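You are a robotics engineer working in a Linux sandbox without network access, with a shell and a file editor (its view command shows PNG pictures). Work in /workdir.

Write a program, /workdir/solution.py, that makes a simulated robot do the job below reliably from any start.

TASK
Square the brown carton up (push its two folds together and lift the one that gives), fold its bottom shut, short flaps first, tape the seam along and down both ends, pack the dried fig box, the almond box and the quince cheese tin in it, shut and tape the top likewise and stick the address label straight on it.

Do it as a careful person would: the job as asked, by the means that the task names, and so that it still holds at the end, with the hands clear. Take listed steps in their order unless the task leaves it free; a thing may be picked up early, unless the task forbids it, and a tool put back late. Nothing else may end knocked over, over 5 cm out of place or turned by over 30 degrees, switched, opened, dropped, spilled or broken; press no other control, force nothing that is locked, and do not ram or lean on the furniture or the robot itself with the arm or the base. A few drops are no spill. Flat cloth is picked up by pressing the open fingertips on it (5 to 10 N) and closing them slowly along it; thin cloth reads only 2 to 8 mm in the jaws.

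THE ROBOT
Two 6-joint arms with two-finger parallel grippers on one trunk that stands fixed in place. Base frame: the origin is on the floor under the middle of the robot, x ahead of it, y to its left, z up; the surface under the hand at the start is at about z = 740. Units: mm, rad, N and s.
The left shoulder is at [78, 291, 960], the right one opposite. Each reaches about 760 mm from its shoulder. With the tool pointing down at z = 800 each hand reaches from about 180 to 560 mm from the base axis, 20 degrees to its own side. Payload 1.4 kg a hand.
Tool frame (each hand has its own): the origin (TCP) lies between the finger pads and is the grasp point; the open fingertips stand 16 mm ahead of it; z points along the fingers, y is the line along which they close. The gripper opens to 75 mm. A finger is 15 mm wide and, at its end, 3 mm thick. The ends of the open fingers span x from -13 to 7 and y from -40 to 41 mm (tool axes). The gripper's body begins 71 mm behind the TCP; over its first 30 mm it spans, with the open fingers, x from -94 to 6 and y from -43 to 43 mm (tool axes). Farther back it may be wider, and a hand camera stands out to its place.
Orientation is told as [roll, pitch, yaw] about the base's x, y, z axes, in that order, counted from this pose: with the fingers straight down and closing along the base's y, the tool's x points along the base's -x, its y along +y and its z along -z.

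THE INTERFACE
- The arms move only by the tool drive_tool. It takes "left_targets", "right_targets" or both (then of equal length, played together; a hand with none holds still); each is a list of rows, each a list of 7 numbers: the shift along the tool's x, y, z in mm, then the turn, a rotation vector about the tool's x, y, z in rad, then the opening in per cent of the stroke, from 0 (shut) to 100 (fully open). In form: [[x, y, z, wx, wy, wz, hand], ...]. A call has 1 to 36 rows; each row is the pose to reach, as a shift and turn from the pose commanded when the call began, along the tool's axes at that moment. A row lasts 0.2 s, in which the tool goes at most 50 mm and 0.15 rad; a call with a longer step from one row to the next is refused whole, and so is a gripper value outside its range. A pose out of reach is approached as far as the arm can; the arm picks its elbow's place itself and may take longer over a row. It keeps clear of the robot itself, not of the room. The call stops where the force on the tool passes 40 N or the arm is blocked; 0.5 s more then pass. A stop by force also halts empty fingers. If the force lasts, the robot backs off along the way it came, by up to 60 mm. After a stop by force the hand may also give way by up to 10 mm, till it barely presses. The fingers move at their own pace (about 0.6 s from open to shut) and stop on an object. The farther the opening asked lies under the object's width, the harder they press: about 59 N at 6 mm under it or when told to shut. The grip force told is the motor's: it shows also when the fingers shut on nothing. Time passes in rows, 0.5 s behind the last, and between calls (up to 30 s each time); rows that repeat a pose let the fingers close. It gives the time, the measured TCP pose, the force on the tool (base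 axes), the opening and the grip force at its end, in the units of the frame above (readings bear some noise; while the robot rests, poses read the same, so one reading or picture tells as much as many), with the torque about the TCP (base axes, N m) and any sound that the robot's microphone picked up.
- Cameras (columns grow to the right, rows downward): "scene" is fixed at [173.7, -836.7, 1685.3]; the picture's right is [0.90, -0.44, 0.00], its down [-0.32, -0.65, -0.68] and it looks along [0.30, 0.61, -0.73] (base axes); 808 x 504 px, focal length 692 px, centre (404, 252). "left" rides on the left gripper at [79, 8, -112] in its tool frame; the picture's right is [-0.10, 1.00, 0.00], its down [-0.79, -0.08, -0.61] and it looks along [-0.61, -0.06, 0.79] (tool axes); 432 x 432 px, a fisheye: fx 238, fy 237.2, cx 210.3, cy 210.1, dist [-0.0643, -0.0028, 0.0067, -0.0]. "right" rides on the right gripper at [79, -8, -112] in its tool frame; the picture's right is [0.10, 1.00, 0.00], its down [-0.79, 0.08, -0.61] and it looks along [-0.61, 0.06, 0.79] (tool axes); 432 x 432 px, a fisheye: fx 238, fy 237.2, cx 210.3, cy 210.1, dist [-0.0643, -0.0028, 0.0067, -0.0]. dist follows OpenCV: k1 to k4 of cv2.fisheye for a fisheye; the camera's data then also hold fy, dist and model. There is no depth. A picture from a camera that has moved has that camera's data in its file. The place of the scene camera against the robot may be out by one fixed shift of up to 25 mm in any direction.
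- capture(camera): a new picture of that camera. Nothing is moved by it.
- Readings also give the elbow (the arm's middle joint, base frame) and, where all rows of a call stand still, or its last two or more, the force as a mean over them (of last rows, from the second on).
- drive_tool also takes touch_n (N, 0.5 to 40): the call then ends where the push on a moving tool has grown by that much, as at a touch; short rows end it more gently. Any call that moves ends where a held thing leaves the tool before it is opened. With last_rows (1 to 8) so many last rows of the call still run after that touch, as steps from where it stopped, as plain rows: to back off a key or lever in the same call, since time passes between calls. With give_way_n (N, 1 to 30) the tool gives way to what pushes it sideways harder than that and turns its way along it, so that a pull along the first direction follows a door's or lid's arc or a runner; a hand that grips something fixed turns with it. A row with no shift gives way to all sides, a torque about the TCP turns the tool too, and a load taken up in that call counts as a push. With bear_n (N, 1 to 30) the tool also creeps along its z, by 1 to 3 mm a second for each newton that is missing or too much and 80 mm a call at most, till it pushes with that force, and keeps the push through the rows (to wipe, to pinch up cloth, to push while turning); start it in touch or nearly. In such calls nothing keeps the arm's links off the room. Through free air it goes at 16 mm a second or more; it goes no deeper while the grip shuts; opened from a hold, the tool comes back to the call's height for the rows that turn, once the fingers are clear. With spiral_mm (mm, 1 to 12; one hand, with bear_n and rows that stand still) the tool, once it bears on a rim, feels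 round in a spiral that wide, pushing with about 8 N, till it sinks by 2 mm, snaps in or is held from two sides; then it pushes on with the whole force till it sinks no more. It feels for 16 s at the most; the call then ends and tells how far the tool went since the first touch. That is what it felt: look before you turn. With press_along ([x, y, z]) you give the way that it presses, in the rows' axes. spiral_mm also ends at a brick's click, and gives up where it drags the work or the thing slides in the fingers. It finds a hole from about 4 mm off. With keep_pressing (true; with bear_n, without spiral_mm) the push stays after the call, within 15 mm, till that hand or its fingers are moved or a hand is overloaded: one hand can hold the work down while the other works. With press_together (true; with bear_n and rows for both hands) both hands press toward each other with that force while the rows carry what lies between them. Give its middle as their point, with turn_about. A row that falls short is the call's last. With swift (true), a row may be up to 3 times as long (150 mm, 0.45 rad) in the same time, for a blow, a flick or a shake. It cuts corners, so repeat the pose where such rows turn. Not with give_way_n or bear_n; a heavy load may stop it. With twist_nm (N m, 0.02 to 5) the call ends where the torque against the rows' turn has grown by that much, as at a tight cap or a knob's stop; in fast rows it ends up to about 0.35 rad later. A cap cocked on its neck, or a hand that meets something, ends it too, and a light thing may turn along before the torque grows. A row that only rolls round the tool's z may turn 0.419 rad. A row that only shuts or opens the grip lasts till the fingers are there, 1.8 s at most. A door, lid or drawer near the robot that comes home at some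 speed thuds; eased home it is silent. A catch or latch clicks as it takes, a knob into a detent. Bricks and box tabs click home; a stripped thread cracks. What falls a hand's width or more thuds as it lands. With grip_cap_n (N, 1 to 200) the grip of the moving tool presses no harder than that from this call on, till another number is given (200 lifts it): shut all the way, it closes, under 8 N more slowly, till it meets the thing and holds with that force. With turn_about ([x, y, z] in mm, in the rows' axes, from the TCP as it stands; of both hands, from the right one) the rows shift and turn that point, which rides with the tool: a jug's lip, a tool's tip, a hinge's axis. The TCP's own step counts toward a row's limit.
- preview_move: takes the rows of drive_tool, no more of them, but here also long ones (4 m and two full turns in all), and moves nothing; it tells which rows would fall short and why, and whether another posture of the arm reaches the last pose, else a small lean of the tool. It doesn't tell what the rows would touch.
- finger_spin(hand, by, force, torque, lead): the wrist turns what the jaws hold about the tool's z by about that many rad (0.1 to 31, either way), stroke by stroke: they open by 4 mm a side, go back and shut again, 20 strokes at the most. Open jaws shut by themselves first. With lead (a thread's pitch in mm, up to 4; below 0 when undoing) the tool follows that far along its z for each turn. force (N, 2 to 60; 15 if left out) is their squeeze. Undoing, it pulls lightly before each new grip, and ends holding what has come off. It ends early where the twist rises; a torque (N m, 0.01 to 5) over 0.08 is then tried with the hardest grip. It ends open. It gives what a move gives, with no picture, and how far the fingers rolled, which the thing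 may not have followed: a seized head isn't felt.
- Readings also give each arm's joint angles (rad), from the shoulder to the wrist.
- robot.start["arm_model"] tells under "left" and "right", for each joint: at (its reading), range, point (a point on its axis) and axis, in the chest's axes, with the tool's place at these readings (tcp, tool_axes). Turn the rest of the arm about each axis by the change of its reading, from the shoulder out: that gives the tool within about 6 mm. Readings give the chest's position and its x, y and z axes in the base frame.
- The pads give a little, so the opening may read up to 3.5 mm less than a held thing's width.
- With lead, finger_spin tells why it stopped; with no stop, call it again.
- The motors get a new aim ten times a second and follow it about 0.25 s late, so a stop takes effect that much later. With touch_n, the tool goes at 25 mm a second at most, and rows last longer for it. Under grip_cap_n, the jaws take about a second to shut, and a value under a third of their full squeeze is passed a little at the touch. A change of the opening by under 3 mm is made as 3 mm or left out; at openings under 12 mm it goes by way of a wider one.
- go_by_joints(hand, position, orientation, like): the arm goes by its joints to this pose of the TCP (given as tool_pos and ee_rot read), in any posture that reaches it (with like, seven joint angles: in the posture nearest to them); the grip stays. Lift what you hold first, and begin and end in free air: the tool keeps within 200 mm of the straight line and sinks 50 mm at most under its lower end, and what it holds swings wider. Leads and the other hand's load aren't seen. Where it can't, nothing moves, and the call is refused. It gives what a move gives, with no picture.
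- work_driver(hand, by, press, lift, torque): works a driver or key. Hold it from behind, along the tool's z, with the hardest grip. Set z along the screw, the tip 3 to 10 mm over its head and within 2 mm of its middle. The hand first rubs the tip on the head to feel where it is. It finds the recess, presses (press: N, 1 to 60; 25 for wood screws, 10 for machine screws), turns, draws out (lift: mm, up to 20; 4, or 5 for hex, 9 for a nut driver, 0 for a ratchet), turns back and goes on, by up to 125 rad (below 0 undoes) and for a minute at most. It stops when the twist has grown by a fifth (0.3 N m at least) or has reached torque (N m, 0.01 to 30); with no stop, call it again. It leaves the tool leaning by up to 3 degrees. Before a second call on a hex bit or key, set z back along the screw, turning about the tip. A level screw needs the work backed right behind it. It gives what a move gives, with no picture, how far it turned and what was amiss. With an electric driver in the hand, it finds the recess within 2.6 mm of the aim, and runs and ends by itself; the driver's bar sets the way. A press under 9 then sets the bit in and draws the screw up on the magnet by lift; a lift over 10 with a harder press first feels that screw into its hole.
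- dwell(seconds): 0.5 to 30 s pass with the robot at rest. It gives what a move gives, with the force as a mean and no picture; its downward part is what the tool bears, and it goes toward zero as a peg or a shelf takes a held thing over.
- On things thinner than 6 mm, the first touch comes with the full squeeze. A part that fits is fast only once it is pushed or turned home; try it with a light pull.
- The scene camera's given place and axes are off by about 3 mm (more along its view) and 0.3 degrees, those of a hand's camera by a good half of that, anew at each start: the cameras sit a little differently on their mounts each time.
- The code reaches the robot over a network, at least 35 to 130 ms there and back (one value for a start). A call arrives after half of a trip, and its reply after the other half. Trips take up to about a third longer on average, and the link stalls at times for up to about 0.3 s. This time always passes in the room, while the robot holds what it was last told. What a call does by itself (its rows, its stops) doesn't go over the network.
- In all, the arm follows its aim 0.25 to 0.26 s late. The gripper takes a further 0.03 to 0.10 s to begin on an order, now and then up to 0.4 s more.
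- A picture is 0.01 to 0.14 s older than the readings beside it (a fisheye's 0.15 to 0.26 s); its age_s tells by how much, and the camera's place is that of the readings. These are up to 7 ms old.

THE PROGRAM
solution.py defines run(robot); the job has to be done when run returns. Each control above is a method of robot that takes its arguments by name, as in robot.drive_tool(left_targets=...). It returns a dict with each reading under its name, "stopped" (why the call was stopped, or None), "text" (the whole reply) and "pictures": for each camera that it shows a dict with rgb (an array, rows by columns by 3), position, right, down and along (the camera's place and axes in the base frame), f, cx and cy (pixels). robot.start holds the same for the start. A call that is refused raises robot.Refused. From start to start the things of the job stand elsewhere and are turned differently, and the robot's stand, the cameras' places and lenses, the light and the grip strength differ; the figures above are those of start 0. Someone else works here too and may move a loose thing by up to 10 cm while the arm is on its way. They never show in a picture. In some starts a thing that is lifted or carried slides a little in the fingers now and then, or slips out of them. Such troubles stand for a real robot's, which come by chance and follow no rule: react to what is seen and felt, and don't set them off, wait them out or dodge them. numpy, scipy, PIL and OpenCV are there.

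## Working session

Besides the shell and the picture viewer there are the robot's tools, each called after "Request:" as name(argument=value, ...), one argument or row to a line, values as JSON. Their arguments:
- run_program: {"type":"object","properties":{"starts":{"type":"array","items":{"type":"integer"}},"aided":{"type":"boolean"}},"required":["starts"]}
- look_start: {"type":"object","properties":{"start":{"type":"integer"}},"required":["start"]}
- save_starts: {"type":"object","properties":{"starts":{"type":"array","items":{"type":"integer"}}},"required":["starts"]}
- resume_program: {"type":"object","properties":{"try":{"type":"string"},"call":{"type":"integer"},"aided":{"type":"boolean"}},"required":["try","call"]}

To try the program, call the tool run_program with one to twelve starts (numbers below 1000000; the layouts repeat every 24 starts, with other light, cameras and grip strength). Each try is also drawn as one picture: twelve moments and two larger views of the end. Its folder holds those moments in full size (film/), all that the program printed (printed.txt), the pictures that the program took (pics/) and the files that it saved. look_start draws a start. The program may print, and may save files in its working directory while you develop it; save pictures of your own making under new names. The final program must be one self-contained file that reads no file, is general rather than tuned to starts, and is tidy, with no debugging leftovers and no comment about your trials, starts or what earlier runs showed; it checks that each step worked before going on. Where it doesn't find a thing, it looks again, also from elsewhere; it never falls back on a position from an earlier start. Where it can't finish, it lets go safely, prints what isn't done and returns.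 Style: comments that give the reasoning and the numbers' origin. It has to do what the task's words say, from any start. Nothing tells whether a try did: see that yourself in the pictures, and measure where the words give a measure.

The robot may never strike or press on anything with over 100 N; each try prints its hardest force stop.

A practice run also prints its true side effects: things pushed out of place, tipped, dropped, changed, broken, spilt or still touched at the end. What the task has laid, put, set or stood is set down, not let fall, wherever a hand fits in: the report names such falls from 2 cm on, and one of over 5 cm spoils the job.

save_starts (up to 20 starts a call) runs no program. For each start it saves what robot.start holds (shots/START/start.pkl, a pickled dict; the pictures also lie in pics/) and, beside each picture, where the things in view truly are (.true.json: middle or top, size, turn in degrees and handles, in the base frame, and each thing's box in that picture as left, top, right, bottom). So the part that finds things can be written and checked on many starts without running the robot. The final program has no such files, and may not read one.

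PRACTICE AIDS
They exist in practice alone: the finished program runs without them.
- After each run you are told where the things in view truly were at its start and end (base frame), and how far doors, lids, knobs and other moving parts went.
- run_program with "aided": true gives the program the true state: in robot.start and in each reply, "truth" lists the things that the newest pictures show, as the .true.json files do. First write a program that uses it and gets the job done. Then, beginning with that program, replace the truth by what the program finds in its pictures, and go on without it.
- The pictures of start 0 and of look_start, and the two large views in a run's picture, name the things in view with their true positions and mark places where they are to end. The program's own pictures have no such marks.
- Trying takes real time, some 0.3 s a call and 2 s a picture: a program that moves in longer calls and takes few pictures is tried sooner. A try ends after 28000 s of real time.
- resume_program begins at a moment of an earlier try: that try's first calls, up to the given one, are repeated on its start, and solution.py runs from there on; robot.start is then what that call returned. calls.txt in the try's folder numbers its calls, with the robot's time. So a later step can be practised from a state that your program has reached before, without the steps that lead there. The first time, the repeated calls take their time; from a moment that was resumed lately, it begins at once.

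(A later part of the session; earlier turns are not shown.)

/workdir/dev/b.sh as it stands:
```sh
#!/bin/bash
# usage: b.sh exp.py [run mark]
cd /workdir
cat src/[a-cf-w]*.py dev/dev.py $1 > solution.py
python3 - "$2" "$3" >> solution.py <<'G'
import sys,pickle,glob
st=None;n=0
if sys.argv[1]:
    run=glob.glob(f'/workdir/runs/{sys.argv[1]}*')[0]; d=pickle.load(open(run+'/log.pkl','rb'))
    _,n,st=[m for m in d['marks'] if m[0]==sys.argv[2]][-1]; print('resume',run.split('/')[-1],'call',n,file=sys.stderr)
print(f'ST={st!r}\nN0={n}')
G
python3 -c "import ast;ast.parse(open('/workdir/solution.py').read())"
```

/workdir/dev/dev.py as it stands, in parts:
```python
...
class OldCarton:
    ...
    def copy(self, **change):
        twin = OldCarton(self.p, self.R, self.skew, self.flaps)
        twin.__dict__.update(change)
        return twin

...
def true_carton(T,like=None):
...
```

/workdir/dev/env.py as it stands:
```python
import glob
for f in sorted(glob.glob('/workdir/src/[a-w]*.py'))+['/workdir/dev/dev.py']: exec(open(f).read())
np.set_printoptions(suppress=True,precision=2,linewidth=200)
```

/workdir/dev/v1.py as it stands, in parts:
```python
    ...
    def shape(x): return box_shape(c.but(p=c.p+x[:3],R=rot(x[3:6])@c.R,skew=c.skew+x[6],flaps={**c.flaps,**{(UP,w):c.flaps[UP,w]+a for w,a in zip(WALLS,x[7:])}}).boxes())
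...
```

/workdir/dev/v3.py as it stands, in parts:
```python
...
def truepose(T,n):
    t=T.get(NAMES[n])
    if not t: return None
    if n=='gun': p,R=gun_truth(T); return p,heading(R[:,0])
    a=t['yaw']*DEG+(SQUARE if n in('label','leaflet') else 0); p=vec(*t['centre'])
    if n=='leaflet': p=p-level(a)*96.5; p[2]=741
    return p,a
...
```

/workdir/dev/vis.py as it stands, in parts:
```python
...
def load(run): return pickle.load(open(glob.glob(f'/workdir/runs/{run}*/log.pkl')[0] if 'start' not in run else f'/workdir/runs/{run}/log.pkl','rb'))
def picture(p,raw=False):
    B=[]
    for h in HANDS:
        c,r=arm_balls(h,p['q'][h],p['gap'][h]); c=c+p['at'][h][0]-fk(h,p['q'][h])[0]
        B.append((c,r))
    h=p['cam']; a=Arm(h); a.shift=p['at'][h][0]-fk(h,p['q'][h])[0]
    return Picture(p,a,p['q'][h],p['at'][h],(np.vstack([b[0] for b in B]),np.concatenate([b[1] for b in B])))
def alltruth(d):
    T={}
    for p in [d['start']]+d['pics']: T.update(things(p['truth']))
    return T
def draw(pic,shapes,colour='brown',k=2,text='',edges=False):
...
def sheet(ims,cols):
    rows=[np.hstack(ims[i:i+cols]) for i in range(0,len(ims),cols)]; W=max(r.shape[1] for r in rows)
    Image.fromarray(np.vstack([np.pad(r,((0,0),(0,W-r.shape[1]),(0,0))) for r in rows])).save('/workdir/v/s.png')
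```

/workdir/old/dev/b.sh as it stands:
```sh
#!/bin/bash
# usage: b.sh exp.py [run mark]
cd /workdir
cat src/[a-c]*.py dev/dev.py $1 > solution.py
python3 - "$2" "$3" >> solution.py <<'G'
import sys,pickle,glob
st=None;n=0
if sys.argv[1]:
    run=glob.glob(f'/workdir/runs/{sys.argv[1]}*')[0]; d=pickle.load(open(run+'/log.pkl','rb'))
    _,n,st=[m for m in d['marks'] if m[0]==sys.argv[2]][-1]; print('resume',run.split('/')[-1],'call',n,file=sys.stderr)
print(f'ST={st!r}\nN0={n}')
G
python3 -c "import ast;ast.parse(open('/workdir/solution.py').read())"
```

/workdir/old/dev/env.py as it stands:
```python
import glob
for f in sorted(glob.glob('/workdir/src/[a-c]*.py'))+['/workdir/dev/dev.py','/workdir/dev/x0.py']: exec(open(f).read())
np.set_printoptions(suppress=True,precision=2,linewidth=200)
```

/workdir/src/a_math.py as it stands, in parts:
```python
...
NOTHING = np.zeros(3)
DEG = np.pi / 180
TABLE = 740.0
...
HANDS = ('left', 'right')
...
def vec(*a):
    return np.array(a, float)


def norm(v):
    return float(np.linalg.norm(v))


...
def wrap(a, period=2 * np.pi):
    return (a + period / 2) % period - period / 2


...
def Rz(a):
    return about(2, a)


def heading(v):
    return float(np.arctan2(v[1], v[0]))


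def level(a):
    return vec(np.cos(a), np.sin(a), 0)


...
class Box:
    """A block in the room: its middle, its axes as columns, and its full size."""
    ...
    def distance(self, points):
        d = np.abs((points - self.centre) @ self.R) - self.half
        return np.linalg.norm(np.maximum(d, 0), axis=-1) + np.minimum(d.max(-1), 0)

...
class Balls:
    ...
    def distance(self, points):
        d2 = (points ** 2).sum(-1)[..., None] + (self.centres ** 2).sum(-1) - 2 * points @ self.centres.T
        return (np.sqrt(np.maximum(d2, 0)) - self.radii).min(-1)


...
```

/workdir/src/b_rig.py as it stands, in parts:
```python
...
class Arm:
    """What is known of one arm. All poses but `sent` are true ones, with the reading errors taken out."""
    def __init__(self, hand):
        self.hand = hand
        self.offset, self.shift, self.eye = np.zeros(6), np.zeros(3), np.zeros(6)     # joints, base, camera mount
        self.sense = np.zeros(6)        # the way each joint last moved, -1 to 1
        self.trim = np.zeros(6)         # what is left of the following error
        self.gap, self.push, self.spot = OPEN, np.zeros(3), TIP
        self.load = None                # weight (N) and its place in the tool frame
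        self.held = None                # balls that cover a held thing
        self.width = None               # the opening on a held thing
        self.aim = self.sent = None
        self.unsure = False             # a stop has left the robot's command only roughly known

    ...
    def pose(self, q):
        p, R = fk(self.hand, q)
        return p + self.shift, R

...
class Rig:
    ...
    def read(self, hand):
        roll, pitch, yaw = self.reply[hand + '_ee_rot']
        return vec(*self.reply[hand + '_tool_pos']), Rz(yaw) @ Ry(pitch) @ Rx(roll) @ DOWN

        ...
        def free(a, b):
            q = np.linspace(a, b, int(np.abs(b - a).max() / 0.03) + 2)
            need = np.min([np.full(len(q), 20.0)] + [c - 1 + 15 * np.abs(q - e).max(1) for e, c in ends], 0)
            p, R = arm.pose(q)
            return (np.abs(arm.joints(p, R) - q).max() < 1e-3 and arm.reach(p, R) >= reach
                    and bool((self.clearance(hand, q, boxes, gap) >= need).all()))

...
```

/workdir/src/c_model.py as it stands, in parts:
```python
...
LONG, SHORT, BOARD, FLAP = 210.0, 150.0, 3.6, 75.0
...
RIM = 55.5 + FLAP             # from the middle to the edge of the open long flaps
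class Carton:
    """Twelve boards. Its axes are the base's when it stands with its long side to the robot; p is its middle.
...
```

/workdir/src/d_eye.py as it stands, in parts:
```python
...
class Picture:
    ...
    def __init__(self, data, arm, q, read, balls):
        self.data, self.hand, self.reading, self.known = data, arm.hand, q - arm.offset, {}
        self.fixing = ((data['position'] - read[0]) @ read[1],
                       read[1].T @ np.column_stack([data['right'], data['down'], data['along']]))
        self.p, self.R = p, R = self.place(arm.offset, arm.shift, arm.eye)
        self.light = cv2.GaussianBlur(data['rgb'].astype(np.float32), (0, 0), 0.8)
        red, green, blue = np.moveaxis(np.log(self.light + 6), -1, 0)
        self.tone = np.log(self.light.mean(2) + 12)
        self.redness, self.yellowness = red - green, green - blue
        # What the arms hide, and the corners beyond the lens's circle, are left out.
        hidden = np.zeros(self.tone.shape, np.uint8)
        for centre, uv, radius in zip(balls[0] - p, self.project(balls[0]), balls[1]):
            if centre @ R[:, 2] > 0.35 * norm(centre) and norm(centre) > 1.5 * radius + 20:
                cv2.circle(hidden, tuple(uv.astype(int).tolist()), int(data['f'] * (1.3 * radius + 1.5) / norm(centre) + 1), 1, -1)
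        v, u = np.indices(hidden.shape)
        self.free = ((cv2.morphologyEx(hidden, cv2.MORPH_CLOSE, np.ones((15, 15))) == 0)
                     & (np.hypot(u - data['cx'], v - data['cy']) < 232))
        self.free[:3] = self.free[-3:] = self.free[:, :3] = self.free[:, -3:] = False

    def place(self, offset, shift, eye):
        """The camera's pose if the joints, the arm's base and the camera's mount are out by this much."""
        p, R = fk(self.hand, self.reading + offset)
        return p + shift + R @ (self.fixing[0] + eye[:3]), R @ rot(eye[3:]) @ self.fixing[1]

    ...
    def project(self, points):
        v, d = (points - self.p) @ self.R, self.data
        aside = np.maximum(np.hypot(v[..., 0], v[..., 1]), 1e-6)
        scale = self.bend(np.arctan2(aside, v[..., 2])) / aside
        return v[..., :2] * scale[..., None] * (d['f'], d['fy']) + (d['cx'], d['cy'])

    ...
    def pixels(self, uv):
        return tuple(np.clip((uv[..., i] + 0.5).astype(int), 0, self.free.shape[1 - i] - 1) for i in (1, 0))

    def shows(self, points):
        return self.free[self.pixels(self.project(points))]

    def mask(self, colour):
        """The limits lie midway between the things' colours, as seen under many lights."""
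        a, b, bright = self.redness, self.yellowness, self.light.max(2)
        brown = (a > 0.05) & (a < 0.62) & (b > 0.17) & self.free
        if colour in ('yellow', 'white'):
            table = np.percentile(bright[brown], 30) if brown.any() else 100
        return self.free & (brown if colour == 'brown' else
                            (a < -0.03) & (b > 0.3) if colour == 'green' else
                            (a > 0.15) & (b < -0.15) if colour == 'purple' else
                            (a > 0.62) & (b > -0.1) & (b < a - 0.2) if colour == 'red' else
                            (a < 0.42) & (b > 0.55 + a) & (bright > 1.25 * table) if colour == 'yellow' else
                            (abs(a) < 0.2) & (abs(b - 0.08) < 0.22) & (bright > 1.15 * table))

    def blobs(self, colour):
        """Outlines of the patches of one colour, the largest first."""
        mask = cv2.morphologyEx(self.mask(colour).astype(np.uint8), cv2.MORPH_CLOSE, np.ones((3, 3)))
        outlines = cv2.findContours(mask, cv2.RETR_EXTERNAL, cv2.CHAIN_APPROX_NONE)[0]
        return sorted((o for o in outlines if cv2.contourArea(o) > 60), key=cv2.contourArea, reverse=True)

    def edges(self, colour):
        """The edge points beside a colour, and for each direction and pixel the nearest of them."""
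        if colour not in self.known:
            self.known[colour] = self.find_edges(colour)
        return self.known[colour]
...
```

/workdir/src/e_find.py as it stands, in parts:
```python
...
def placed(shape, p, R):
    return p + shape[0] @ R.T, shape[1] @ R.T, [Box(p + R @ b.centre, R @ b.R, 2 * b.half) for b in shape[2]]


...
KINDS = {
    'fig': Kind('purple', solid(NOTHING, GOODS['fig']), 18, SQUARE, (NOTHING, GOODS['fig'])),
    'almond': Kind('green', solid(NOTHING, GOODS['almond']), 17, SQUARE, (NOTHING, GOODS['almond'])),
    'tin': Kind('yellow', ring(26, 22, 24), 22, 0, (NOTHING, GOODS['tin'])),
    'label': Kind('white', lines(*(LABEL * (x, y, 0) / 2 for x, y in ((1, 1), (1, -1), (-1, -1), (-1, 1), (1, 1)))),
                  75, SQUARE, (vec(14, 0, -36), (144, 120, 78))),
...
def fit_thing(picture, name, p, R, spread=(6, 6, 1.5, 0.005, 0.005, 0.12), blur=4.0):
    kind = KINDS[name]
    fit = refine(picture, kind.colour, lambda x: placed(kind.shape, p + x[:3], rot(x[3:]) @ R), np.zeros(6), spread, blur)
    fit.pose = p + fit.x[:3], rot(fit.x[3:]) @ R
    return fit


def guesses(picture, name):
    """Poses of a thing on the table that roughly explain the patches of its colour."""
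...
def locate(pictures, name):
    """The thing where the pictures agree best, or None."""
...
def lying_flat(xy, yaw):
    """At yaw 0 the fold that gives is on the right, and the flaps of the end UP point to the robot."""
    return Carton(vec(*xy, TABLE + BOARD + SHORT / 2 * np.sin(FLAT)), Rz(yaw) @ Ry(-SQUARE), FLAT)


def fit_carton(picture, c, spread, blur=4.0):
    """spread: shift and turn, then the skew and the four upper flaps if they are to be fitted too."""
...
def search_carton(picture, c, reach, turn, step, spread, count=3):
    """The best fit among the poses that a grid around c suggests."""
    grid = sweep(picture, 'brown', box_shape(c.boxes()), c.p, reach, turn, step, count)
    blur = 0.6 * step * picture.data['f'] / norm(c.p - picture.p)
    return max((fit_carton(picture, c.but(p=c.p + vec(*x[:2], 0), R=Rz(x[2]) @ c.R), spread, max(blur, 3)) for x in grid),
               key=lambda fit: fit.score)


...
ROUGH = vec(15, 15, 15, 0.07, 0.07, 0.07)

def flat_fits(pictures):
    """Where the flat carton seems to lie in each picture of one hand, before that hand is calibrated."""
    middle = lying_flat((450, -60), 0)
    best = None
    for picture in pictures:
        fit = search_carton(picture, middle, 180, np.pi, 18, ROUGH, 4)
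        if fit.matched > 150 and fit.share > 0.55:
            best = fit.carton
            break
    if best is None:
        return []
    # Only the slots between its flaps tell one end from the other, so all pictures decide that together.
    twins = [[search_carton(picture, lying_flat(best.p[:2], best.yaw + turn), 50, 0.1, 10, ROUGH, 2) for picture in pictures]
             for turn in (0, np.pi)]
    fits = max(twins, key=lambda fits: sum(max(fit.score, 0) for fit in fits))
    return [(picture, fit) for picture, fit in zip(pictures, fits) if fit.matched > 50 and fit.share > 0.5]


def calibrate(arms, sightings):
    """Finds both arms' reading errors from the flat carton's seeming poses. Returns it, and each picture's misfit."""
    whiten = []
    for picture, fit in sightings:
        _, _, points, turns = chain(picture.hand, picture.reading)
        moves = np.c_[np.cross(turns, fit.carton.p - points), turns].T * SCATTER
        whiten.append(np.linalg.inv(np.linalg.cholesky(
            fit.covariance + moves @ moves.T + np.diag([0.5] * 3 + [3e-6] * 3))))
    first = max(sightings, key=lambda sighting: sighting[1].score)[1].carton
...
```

View /workdir/v/s.png

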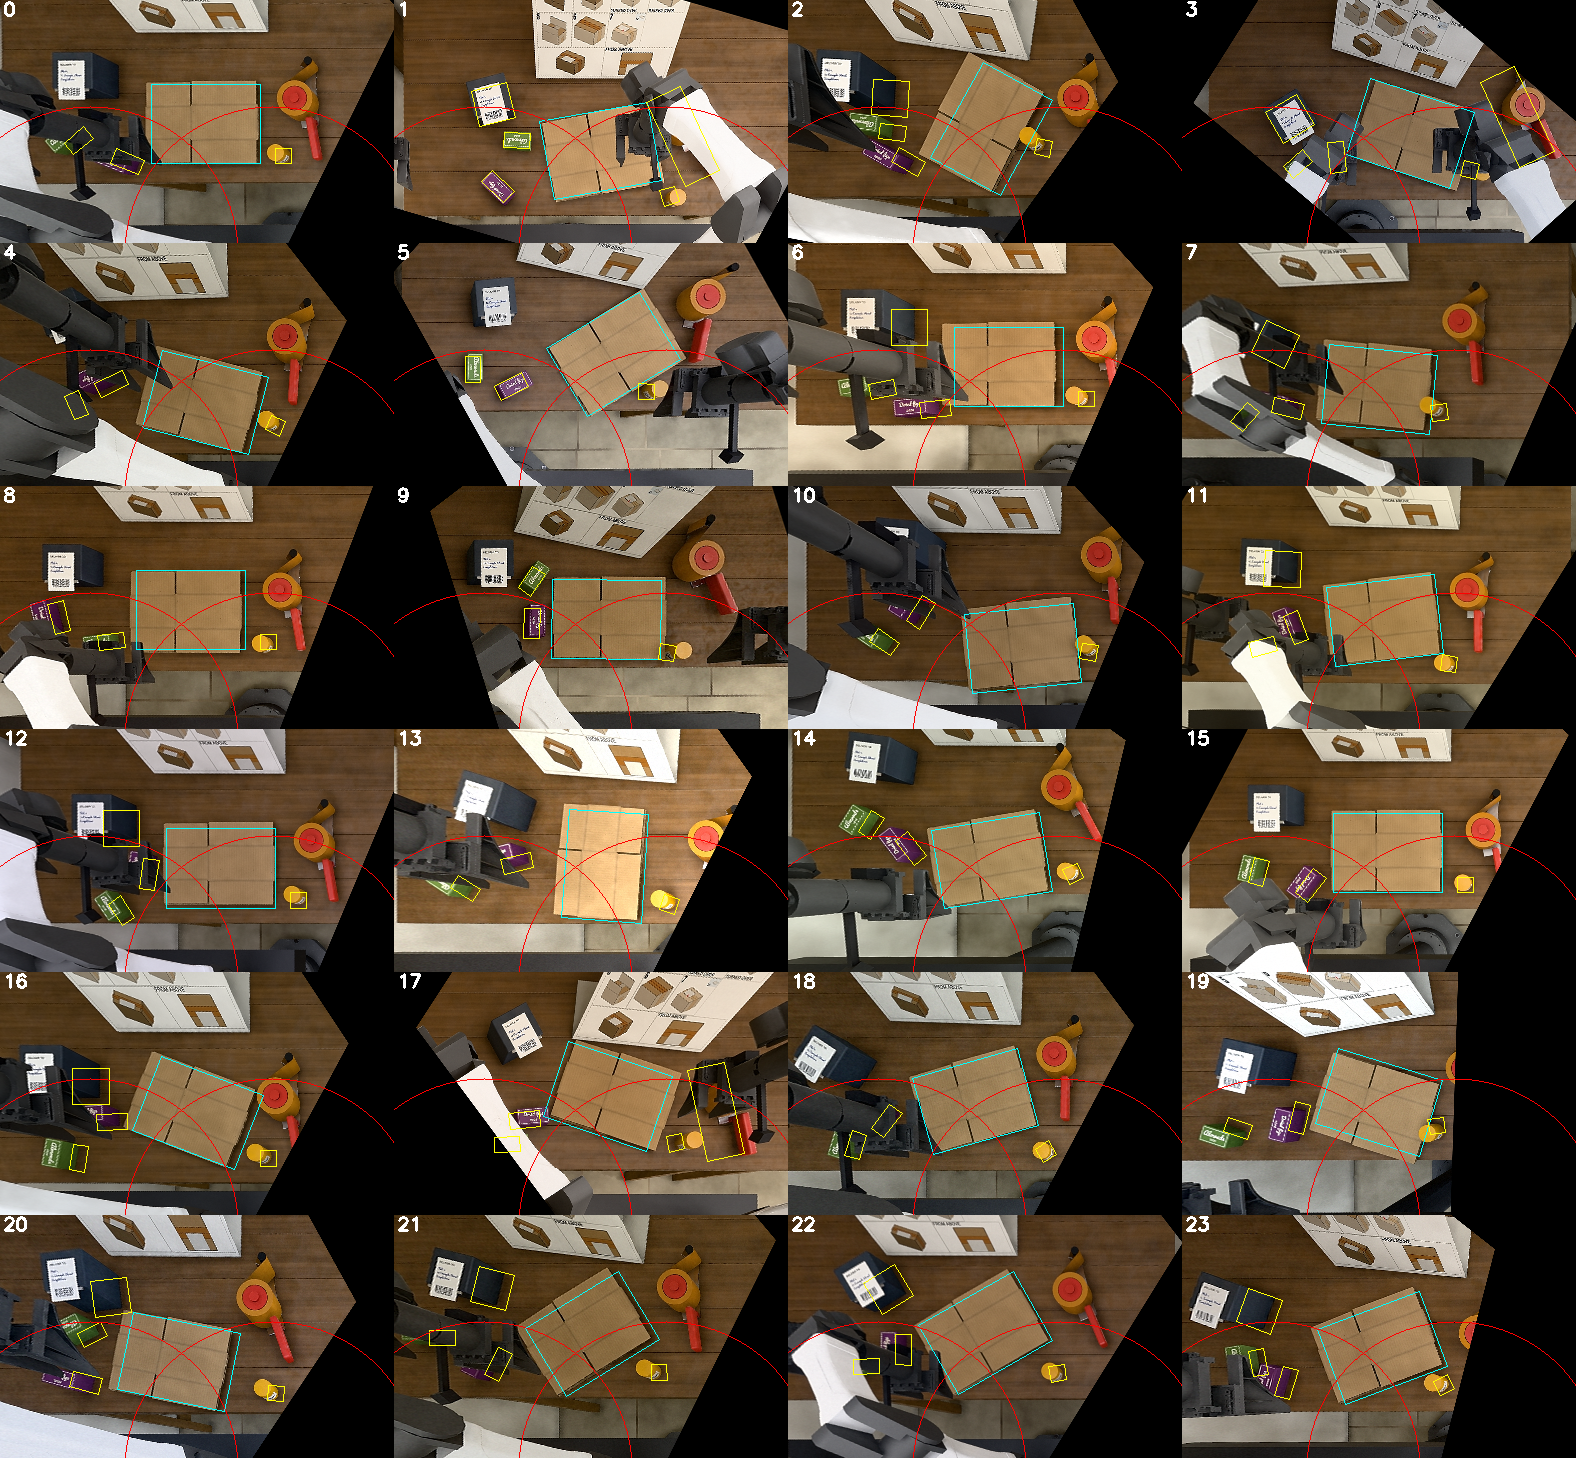

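```bash
cd /workdir && export OMP_NUM_THREADS=1 && sed -i 's/src\/\[a-cf-w\]\*.py/src\/[a-w]*.py/' dev/b.sh && cat > dev/v4.py <<'E'
exec(open('/workdir/dev/vis.py').read())
s=sys.argv[1]; d=load('059_start'+s); pics=[picture(p) for p in d['pics'][:14]]
ims=[]
for p in pics:
    im=p.data['rgb'].copy(); im[~p.free]=im[~p.free]//2+np.array([0,0,40],np.uint8); ims.append(cv2.resize(im,(280,280),interpolation=cv2.INTER_AREA))
for s2 in sys.argv[2:]:
    d=load('059_start'+s2)
    for p in d['pics'][:14]: ims.append(cv2.resize(p['rgb'],(280,280),interpolation=cv2.INTER_AREA))
sheet(ims,7)
E
python3 dev/v4.py 4 10
```

```text
(no output)
```

View /workdir/v/s.png

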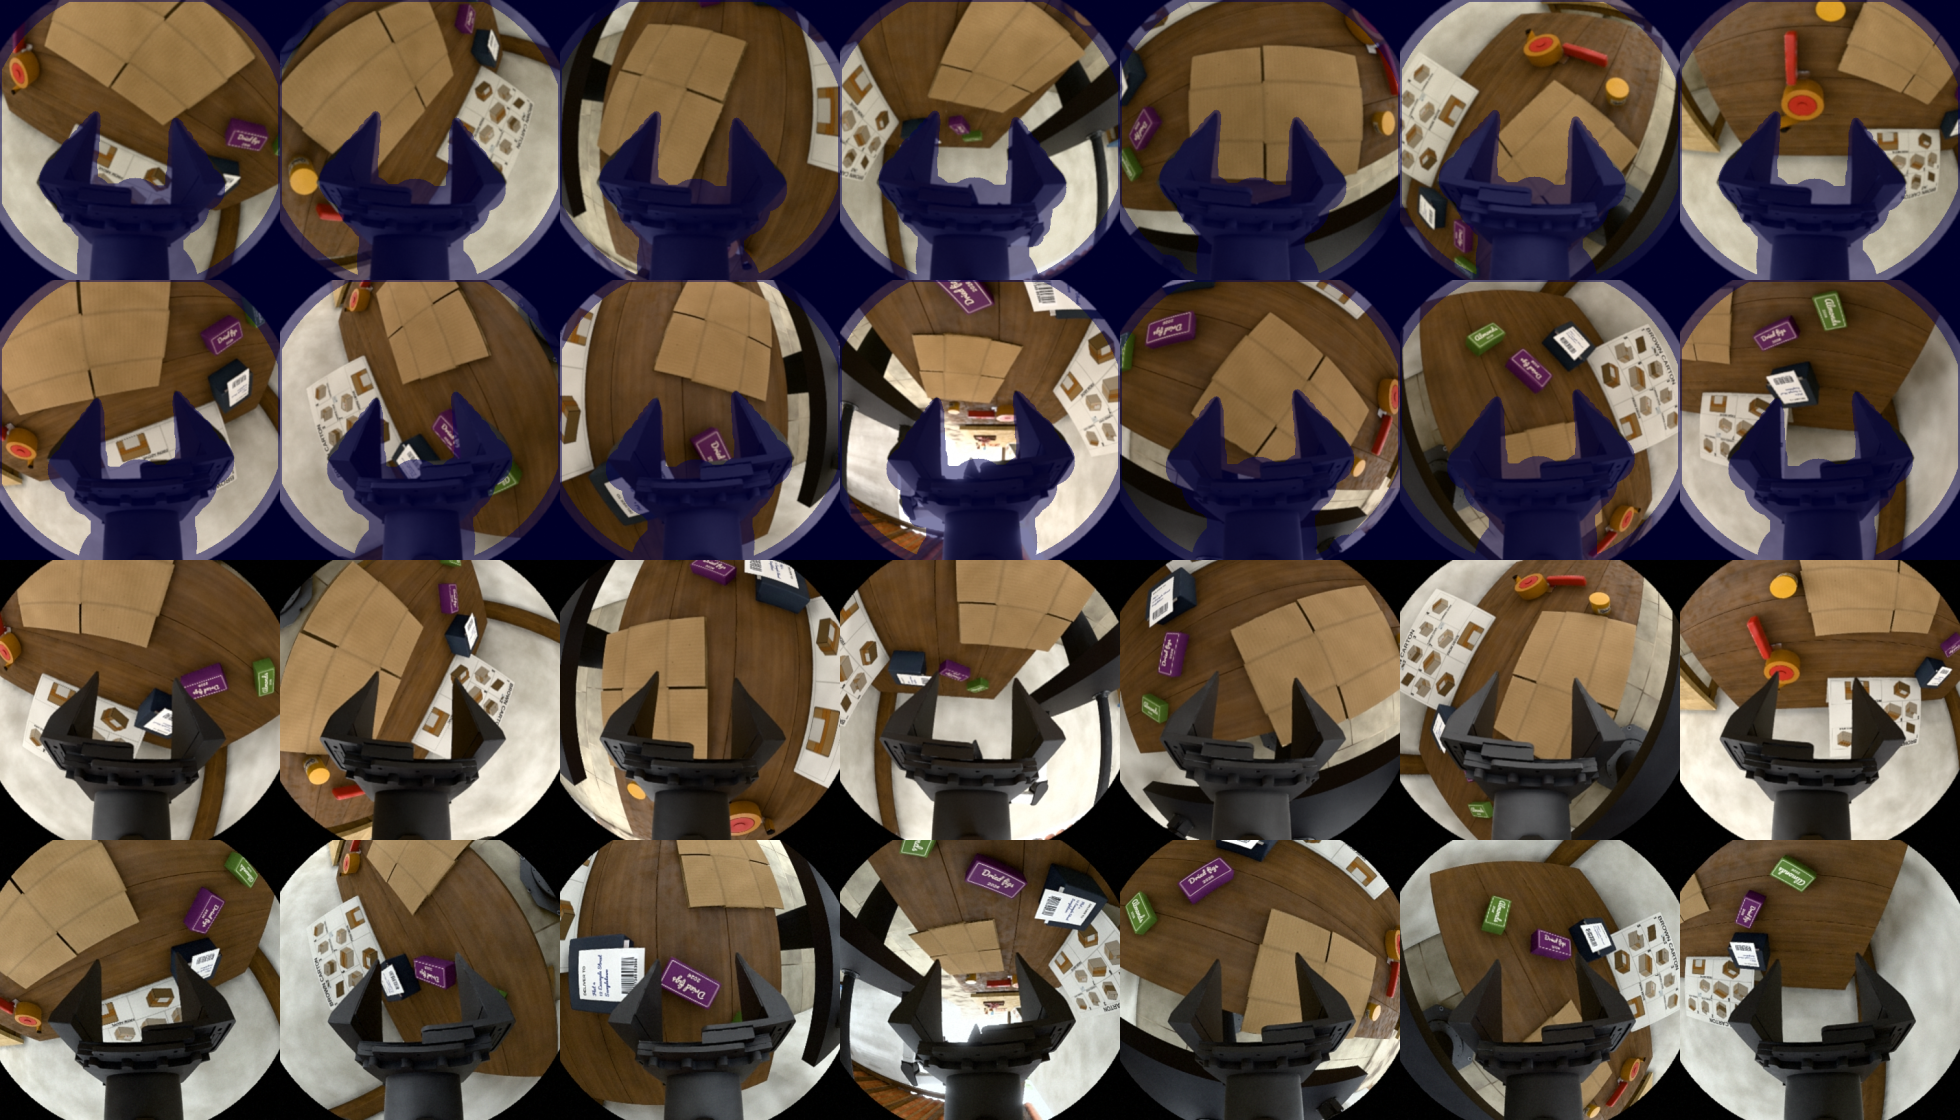

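```bash
cd /workdir && export OMP_NUM_THREADS=1 && cat > dev/v5.py <<'E'
exec(open('/workdir/dev/v3.py').read().split("if __name__")[0])
cal=pickle.load(open('/tmp/cal.pkl','rb'))
for s in '0 1 2 3 5 6 7 8 9 13'.split():
    d=load('059_start'+s); T=alltruth(d); pics=[picture(p) for p in d['pics'][:14]]; A,c=cal[s]; c=Carton(**c); tc=true_carton(T,c)
    for p in pics: p.p,p.R=p.place(*A[p.hand])
    off=c.p-tc.p; out=s.ljust(3)
    tin=truepose(T,'tin')[0]+off+22*Z; gp,ga=truepose(T,'gun'); gp=gp+off
    spots={'tin':[tin+vec(x,y,0) for x in(-9,0,9) for y in(-9,0,9)],'roll':[gp+level(a)*46+25*Z for a in np.arange(6)],'hub':[gp+level(a)*25+25*Z for a in np.arange(6)],
      'card':[c.p+c.R@vec(0,y,z) for y in(-100,-50,60,100) for z in(-30,30)],'wood':[c.p+c.R@vec(0,y,z) for y in(-100,-50,60,100) for z in(-150,150)],'floor':[vec(200,y,740) for y in(-100,-50,0,50)]}
    for n,P in spots.items():
        P=np.array(P); V=[]
        for p in pics[:7]:
            ok=p.shows(P); px=p.pixels(p.project(P[ok])); brown=p.mask('brown'); tb=np.percentile(p.light.max(2)[brown],30)
            if ok.sum()>2: V.append([np.median(p.redness[px]),np.median(p.yellowness[px]),np.median(p.light.max(2)[px])/tb])
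        V=np.array(V); out+=f' {n} '+(' '.join(f'{m:.2f}' for m in np.median(V,0)) if len(V) else '-')+'|'
    print(out)
E
python3 dev/v5.py
```

```text
0   tin 0.23 1.21 2.49| roll 0.32 0.85 1.98| hub 1.03 0.24 2.13| card 0.14 0.33 1.78| wood 0.23 0.47 1.07| floor -0.05 0.08 1.01|
1   tin 0.32 0.68 2.71| roll 0.45 1.01 1.93| hub 1.15 0.28 1.97| card 0.28 0.45 1.70| wood 0.40 0.68 1.05| floor 0.40 0.69 1.08|
2   tin 0.30 1.07 2.65| roll 0.41 1.07 1.94| hub 1.17 0.34 2.02| card 0.23 0.42 1.76| wood 0.33 0.61 1.08| floor 0.07 0.19 0.96|
3   tin 0.27 0.80 2.77| roll 0.42 0.83 1.83| hub 1.11 0.22 2.02| card 0.21 0.35 1.82| wood 0.32 0.45 1.07| floor -0.00 -0.02 1.47|
5   tin 0.26 0.74 2.31| roll 0.37 0.66 1.90| hub 0.93 0.25 1.97| card 0.18 0.30 1.77| wood 0.27 0.38 1.08| floor 0.02 0.08 1.12|
6   tin 0.29 0.63 2.50| roll 0.42 0.91 2.07| hub 1.01 0.31 2.13| card 0.26 0.48 1.77| wood 0.36 0.72 1.06| floor 0.09 0.26 1.48|
7   tin 0.25 0.76 2.33| roll 0.38 0.98 1.83| hub 1.10 0.41 1.89| card 0.19 0.41 1.70| wood 0.28 0.54 1.05| floor 0.03 0.23 1.11|
8   tin 0.31 1.20 2.71| roll 0.43 1.10 2.10| hub 1.22 0.41 2.16| card 0.25 0.47 1.79| wood 0.37 0.74 1.06| floor 0.08 0.17 1.31|
9   tin 0.34 0.92 2.51| roll 0.46 1.00 1.95| hub 1.11 0.43 2.00| card 0.29 0.48 1.78| wood 0.40 0.71 1.10| floor 0.14 0.27 1.18|
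13  tin 0.24 0.63 2.16| roll 0.39 0.92 1.93| hub 1.07 0.23 1.95| card 0.21 0.38 1.77| wood 0.29 0.47 1.01| floor 0.07 0.22 1.04|
```

```bash
cd /workdir && export OMP_NUM_THREADS=1 && cat > dev/v6.py <<'E'
exec(open('/workdir/dev/vis.py').read())
for s in '0 1 3 6 13'.split():
    d=load('059_start'+s); pics=[picture(p) for p in d['pics'][:14]]
    print(s,[int(np.percentile(p.light.max(2)[p.mask('brown')],30)) for p in pics],[int(np.median(p.light[380:420,195:225])) for p in pics])
d=load('057')
print([(p['tag'],int(np.median(p['rgb'][380:420,195:225])),int(np.median(p['rgb'][:200].max(2)))) for p in d['pics'] if p['cam']=='right'][:30])
E
python3 dev/v6.py
```

```text
0 [88, 87, 88, 82, 82, 86, 92, 85, 89, 71, 95, 87, 72, 79] [17, 29, 26, 15, 43, 70, 17, 16, 60, 39, 19, 26, 23, 20]
1 [93, 89, 79, 87, 90, 93, 101, 72, 81, 70, 76, 83, 74, 66] [28, 28, 23, 35, 62, 89, 24, 15, 56, 61, 26, 35, 36, 26]
3 [68, 71, 71, 68, 63, 78, 74, 71, 72, 65, 65, 64, 60, 57] [17, 26, 22, 29, 61, 82, 15, 14, 54, 48, 14, 19, 22, 17]
6 [92, 100, 96, 80, 91, 101, 100, 77, 81, 78, 74, 83, 77, 73] [32, 33, 37, 43, 88, 111, 31, 21, 54, 75, 31, 39, 37, 27]
13 [129, 116, 121, 109, 112, 123, 119, 103, 103, 92, 105, 99, 102, 89] [42, 49, 49, 37, 67, 106, 32, 24, 57, 68, 23, 35, 45, 26]
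[('over tin', 51, 113), ('held tin', 60, 130), ('over carton', 57, 110), ('half', 46, 97), ('down', 65, 123), ('packed', 54, 106), ('edge', 94, 139), ('free', 84, 143), ('over', 61, 132), ('down', 51, 122), ('squeezed', 65, 142), ('free', 65, 144), ('edge', 50, 140), ('free', 52, 145), ('gun', 62, 148), ('held', 55, 146), ('ready', 26, 178), ('edge', 29, 200), ('wall', 67, 140)]
```

```bash
cd /workdir && export OMP_NUM_THREADS=1 && python3 - <<'E'
import re
p='src/d_eye.py'; s=open(p).read()
s=s.replace("""        self.data, self.hand, self.reading, self.known = data, arm.hand, q - arm.offset, {}
""","""        self.data, self.arm, self.hand, self.reading, self.known = data, arm, arm.hand, q - arm.offset, {}
""")
s=s.replace("""        self.light = cv2.GaussianBlur(data['rgb'].astype(np.float32), (0, 0), 0.8)
        red, green, blue = np.moveaxis(np.log(self.light + 6), -1, 0)
        self.tone = np.log(self.light.mean(2) + 12)
        self.redness, self.yellowness = red - green, green - blue
""","""        light = cv2.GaussianBlur(data['rgb'].astype(np.float32), (0, 0), 0.8)
        red, green, blue = np.moveaxis(np.log(light + 6), -1, 0)
        self.tone = np.log(light.mean(2) + 12)
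        self.redness, self.yellowness, self.bright = red - green, green - blue, light.max(2)
""")
a=s.index("    def mask(self, colour):"); b=s.index("    def blobs(")
s=s[:a]+'''    def mask(self, colour):
        """The limits lie midway between the things' colours under many lights; the browns go by the table's own."""
        a, b = self.redness, self.yellowness
        red, yellow, bright = self.arm.wood
        gain = self.bright / bright
        return self.free & {
            'brown': lambda: (a > 0.05) & (a < 0.62) & (b > 0.17),
            'wood': lambda: (abs(a - red) < 0.12) & (abs(b - yellow) < 0.2) & (gain > 0.5) & (gain < 1.4),
            'card': lambda: (a > 0.05) & (a < red) & (b > 0.17) & (b < 0.9 * yellow) & (gain > 1.35),
            'yellow': lambda: (a > 0.05) & (a < red + 0.04) & (b > 0.8 * yellow) & (gain > 1.85),
            'green': lambda: (a < -0.03) & (b > 0.3),
            'purple': lambda: (a > 0.15) & (b < -0.15),
            'red': lambda: (a > 0.62) & (b > -0.1) & (b < a - 0.2),
            'white': lambda: (abs(a) < 0.2) & (abs(b - 0.08) < 0.22) & (gain > 1.15)}[colour]()

    def table_colour(self):
        """In a view of the table, the wood is the darker part of what is brown."""
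        brown = self.mask('brown')
        low, high = np.percentile(self.bright[brown], (15, 45)) if brown.any() else (0, 0)
        wood = brown & (self.bright >= low) & (self.bright <= high)
        return [np.median(layer[wood]) for layer in (self.redness, self.yellowness, self.bright)] if wood.any() else self.arm.wood

'''+s[b:]
open(p,'w').write(s)
p='src/b_rig.py'; s=open(p).read()
s=s.replace("""        self.sense = np.zeros(6)  ""","""        self.wood = (0.3, 0.6, 85)      # the table's redness, yellowness and brightness in this hand's camera
        self.sense = np.zeros(6)  """)
open(p,'w').write(s)
p='src/e_find.py'; s=open(p).read()
a=s.index("def flat_fits(pictures):"); b=s.index("def calibrate(")
s=s[:a]+'''CELL = 10
CELLS = np.moveaxis(np.mgrid[100:900:CELL, -900:900:CELL, TABLE:TABLE + 1], 0, -1)[:, :, 0]


def plan_view(pictures, colour):
    """For each cell of the table: the pictures that show this colour there, less those that show another."""
    votes = np.zeros(CELLS.shape[:2], np.float32)
    for picture in pictures:
        pixels = picture.pixels(picture.project(CELLS))
        steep = np.linalg.norm(CELLS - picture.p, axis=-1) < 3 * (picture.p[2] - TABLE)
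        votes += (2.0 * picture.mask(colour)[pixels] - 1) * picture.free[pixels] * steep
    return votes


def flat_guess(pictures):
    """The flat carton's outline laid over the plan view where it covers most card."""
    votes, best = np.clip(plan_view(pictures, 'card'), -1, 1), []
    near = np.moveaxis(np.mgrid[-23:24, -23:24, 0:1], 0, -1)[:, :, 0] * CELL
    for yaw in np.arange(0, 180, 5) * DEG:
        inside = Box(NOTHING, Rz(yaw), (2 * RIM, LONG + SHORT, 1)).distance(near) < 0
        cover = cv2.filter2D(votes, -1, inside.astype(np.float32), borderType=cv2.BORDER_CONSTANT)
        best.append((cover.max(), yaw, CELLS.reshape(-1, 3)[cover.argmax()]))
    cover, yaw, p = max(best, key=lambda item: item[0])
    return lying_flat(p[:2], yaw) if cover > 200 else None


def good(fits):
    return [(picture, fit) for picture, fit in fits if fit.matched > 50 and fit.share > 0.5]


'''+s[b:]
s+='''

def calibrate_on_carton(arms, pictures):
    """Calibrates both arms on the flat carton and returns it, or None if a hand has not seen enough of it."""
    guess = {h: flat_guess([picture for picture in pictures if picture.hand == h]) for h in HANDS}
    if None in guess.values():
        return None
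    # Only the slots between its flaps tell one end from the other, so all pictures decide that together.
    yaw = {h: guess['right'].yaw + wrap(guess[h].yaw - guess['right'].yaw, np.pi) for h in HANDS}
    twins = [[(picture, search_carton(picture, lying_flat(guess[picture.hand].p[:2], yaw[picture.hand] + turn),
                                      40, 0.1, 10, ROUGH, 2)) for picture in pictures] for turn in (0, np.pi)]
    sightings = good(max(twins, key=lambda fits: sum(max(fit.score, 0) for _, fit in fits)))
    for spread in (ROUGH / 4, None):
        if min(sum(picture.hand == h for picture, _ in sightings) for h in HANDS) < 3:
            return None
        c, off = calibrate(arms, sightings)
        for picture in pictures:
            picture.p, picture.R = picture.place(picture.arm.offset, picture.arm.shift, picture.arm.eye)
        if spread is not None:
            sightings = good([(picture, fit_carton(picture, c, spread, 5)) for picture in pictures])
    calibrate_on_carton.off = off
    return c
'''
open(p,'w').write(s)
for p in ('src/k_pack.py','src/l_label.py'):
    s=open(p).read(); s=re.sub(r"\nGOODS = \{.*\n","\n",s); s=re.sub(r"\nLABEL = .*\n","\n",s); open(p,'w').write(s)
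p='dev/vis.py'; s=open(p).read()
s=s.replace("def picture(p,raw=False):","def picture(p,arms=None):").replace("h=p['cam']; a=Arm(h);","h=p['cam']; a=arms[h] if arms else Arm(h);")
open(p,'w').write(s)
p='dev/v3.py'; s=open(p).read()
s=s[:s.index("if __name__")]+'''def surveyed(s):
    d=load('059_start'+s); arms={h:Arm(h) for h in HANDS}; pics=[picture(p,arms) for p in d['pics'][:14]]
    for h in HANDS: arms[h].wood=np.median([p.table_colour() for p in pics if p.hand==h],0)
    return d,arms,pics
if __name__=='__main__':
  out={}
  for s in sys.argv[1:]:
    t0=time.process_time(); d,arms,pics=surveyed(s); T=alltruth(d)
    c=calibrate_on_carton(arms,pics); t2=time.process_time()
    if c is None: print(s,'FAILED'); continue
    tc=true_carton(T,lying_flat((0,0),-1.5) if s=='13' else None)
    print(s,'err',c.p-tc.p,round(wrap(c.yaw-tc.yaw)/DEG,1),'off',np.round(calibrate_on_carton.off,1),'t %.1f'%(t2-t0))
    Q=Rz(tc.yaw-c.yaw); txt='   '
    for n in KINDS:
        th=locate([p for p in pics if p.hand==('right' if n in('tin','gun') else 'left')][::1 if n!='leaflet' else 2],n); tp=truepose(T,n)
        txt+=f' {n} '+('NONE' if th is None else f'{np.round(th.p)}' if tp is None else f'{np.round((Q@(th.p-c.p)+tc.p-tp[0])[:2],1)} {wrap(th.yaw+tc.yaw-c.yaw-tp[1],np.pi)/DEG*(n!="tin"):.1f}')
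    print(txt,'t %.1f'%(time.process_time()-t2))
    out[s]={h:(a.offset,a.shift,a.eye) for h,a in arms.items()},c.__dict__
  pickle.dump(out,open('/tmp/cal.pkl','wb'))
'''
open(p,'w').write(s)
E
python3 dev/v3.py 0 1 2 3 4 5 6 7 8 9 10 13
```

```text
0 err [ 1.34 -0.74 -0.03] -0.1 off [0.6 0.5 0.9 0.5 0.4 0.6 0.8 0.8 0.4 0.5 0.7 0.6 0.3 0.7] t 4.3
    fig [ 0.4 -1.7] 0.7 almond [ 0.9 -0.5] 0.9 tin [ 0.6 -0.7] -0.0 label [-4.9 -1.8] -0.8 gun [ 0.8 -2. ] 0.6 leaflet [778. -82. 741.] t 2.3
1 err [-18.56   1.84  -0.03] 0.1 off [0.7 0.6 0.7 0.6 0.5 0.7 1.1 0.4 0.5 0.5 0.6 0.5 0.3] t 4.0
    fig [-0.  -6.3] 1.7 almond [ 1.6 -2.4] -0.4 tin [ 0.1 -1.7] 0.0 label [-4.6  1.3] 0.6 gun [0.6 0.9] 0.5 leaflet [-2.5  0.1] -0.5 t 2.3
2 err [ 8.73 -0.08 -0.05] 0.2 off [1.2 0.6 0.3 0.7 1.1 0.6 1.  1.5 0.4 1.  0.9 1.2 0.5 0.9] t 4.0
    fig [ 3.1 -4.8] -0.3 almond [ 0.8 -5.7] -1.5 tin [1.2 2.7] -0.0 label [-6.6 -0.5] 0.5 gun [ 1.6 -1.5] -0.4 leaflet [716. -15. 741.] t 2.2
3 err [15.65  1.69 -0.08] 0.1 off [1.3 0.8 0.5 0.7 0.7 0.7 0.8 1.1 0.2 0.2 0.4 0.7 0.4 0.6] t 4.1
    fig [-0.2 -5.2] 0.4 almond [ 1.5 -0.9] -1.3 tin [ 0.6 -1.7] -0.0 label [-0.7  1.3] -0.2 gun [ 2.5 -0.3] -0.1 leaflet [-3.6 -2.3] 0.8 t 2.1
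4 err [-18.3   -5.67  -0.03] -0.4 off [0.8 0.5 0.9 1.1 0.7 0.6 1.1 0.9 0.4 0.3 0.7 0.6 0.8] t 4.0
    fig [ 2.1 -5.4] 0.2 almond [-0.9  0.4] -0.2 tin [-0.9  3.7] -0.0 label [-7.2  0. ] -0.5 gun [1.9 7.1] 1.9 leaflet [668.  38. 741.] t 2.3
5 err [ 2.85  2.48 -0.24] 0.7 off [0.6 0.6 0.5 0.4 0.3 0.5 0.7 0.2 0.5 0.3 0.3 0.3 0.7] t 4.0
    fig [-2.   2.2] -0.4 almond [ 2.7 -1.3] -0.9 tin [ 2.7 -0.1] -0.0 label [-0.8 -1.4] -0.1 gun [-2.4  0.5] 0.4 leaflet NONE t 2.1
6 err [ 2.12  1.72 -0.03] 0.2 off [0.4 0.4 0.4 0.4 0.5 0.7 0.5 0.3 0.3 0.4 0.6 0.4 0.2] t 4.0
    fig [-0.1 -2.5] -0.4 almond [-0.3  1.7] 0.0 tin [1.3 0.9] 0.0 label [-1.1 -1. ] -0.4 gun NONE leaflet [ 776. -120.  741.] t 1.9
7 err [-5.68  1.16 -0.03] 0.1 off [0.7 0.5 0.9 0.8 0.7 0.6 1.1 0.5 0.4 0.5 0.6 0.4 0.7] t 3.8
    fig [-1.4  3.1] 0.5 almond [0.6 1.7] 1.7 tin [ 0.7 -0.3] 0.0 label [-4.6 -0.1] -0.1 gun [1.3 5.3] 1.2 leaflet [738.  60. 741.] t 2.0
8 err [-1.81  3.78 -0.03] 0.6 off [0.6 0.6 0.5 0.5 0.4 0.4 0.7 0.6 0.2 0.5 0.6 0.5 0.4 0.5] t 4.3
    fig [ 1.6 -0.5] 1.1 almond [ 0.3 -1.6] 1.8 tin [-0.1 -1.3] 0.0 label [-3.7 -0.4] -0.3 gun [ 4.9 -1.3] 0.1 leaflet NONE t 2.1
9 FAILED
10 err [-1.07  2.5  -0.03] 0.2 off [0.6 0.4 0.7 0.3 0.5 0.8 0.9 0.4 0.3 0.3 0.4 0.3] t 3.7
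    fig [-2.4 -2.5] -0.5 almond [-2.8  0.6] 0.6 tin [ 0.1 -0.3] -0.0 label [-2.6  0.1] -0.2 gun [ 2.2 -2.1] -0.9 leaflet [715. -84. 742.] t 2.3
13 err [-4.76  1.49 -0.03] -0.2 off [0.9 0.5 0.4 0.5 0.6 0.4 0.8 1.7 0.2 0.9 0.8 1.5 0.7] t 3.9
    fig [ 4.  -4.5] 0.6 almond [ 1.8 -5.9] -0.9 tin [ 1.8 -0.7] -0.0 label [-4.3 -7.7] -0.2 gun [2.9 1.6] -0.2 leaflet [ 707. -121.  741.] t 2.1
```

```bash
cd /workdir && export OMP_NUM_THREADS=1 && cat > dev/v7.py <<'E'
exec(open('/workdir/dev/v3.py').read().split("if __name__")[0])
ims=[]
d,arms,pics=surveyed('9'); print({h:arms[h].wood for h in HANDS})
for h in HANDS:
    P=[p for p in pics if p.hand==h]; g=flat_guess(P); print(h,g and (g.p,g.yaw/DEG))
    for col in ('card','wood'): ims.append(np.repeat(cv2.resize(np.clip(plan_view(P,col)[::-1,::-1]*30+128,0,255).astype(np.uint8),(432,192),interpolation=0)[...,None],3,2))
ims=[np.vstack([ims[0],ims[1],np.zeros((48,432,3),np.uint8)]),np.vstack([ims[2],ims[3],np.zeros((48,432,3),np.uint8)])]
for s,n,ks in (('6','gun',(5,6)),('5','leaflet',(7,9,13)),('8','leaflet',(7,))):
    d,arms,pics=surveyed(s); c=calibrate_on_carton(arms,pics)
    for k,p in enumerate(pics):
        F=[fit_thing(p,n,*g) for g in guesses(p,n)]
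        if not F: continue
        f=max(F,key=lambda f:f.score); print(s,n,k,np.round(f.pose[0]),round(heading(f.pose[1][:,0])/DEG),round(f.matched),round(f.share,2),len(KINDS[n].shape[0]))
        if k in ks: ims.append(draw(p,[placed(KINDS[n].shape,*f.pose)],KINDS[n].colour,1,f'{s} {k}',True))
sheet(ims,4)
E
python3 dev/v7.py
```

```text
{'left': array([ 0.39,  0.74, 85.88], dtype=float32), 'right': array([ 0.4 ,  0.73, 75.96], dtype=float32)}
left (array([ 410.  , -140.  ,  746.22]), 90.0)
right (array([ 470.  , -100.  ,  746.22]), 0.0)
6 gun 1 [ 429. -492.  769.] -129 1 0.21 136
6 gun 5 [ 580. -487.  769.] 15 12 0.9 136
6 gun 6 [ 552. -448.  769.] 10 17 0.54 136
6 gun 7 [ 559. -501.  769.] -148 1 0.08 136
6 gun 10 [ 448. -461.  769.] 168 0 0.0 136
6 gun 12 [ 581. -455.  769.] 82 2 0.41 136
5 leaflet 0 [788.   0. 741.] -12 39 0.96 88
5 leaflet 1 [773.  -3. 741.] -13 32 0.78 88
5 leaflet 2 [788.  -1. 741.] -12 44 0.97 88
5 leaflet 3 [788.  -1. 741.] -13 28 1.0 88
5 leaflet 4 [550. 102. 741.] 36 26 0.45 88
5 leaflet 5 [776.  -3. 741.] -12 36 0.84 88
5 leaflet 6 [772. -18. 741.] -12 26 0.75 88
5 leaflet 7 [804.  58. 740.] -13 25 0.95 88
5 leaflet 8 [790.  -3. 741.] -14 22 0.92 88
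5 leaflet 9 [665. -82. 741.] 34 24 0.61 88
5 leaflet 10 [790.  -2. 741.] -13 29 1.0 88
5 leaflet 11 [ 690. -240.  741.] -42 10 0.26 88
5 leaflet 12 [783.   1. 740.] -12 39 0.99 88
5 leaflet 13 [789.  -0. 741.] -13 26 1.0 88
8 leaflet 0 [778. -19. 741.] 0 37 0.97 88
8 leaflet 1 [771. -21. 741.] 0 40 0.92 88
8 leaflet 2 [778. -21. 741.] 1 54 1.0 88
8 leaflet 3 [777. -22. 741.] 0 26 1.0 88
8 leaflet 4 [830. 260. 741.] 27 3 0.26 88
8 leaflet 5 [773. -21. 741.] 1 42 0.94 88
8 leaflet 6 [770. -37. 741.] 1 30 0.81 88
8 leaflet 7 [783. -60. 740.] 1 22 1.0 88
8 leaflet 8 [775. -24. 742.] 1 32 0.95 88
8 leaflet 9 [810. -21. 741.] 11 7 0.71 88
8 leaflet 10 [777. -20. 741.] 0 27 1.0 88
8 leaflet 11 [990. 200. 741.] 13 0 0.0 88
8 leaflet 12 [773. -22. 741.] 1 43 0.98 88
8 leaflet 13 [774. -19. 741.] 1 23 1.0 88
```

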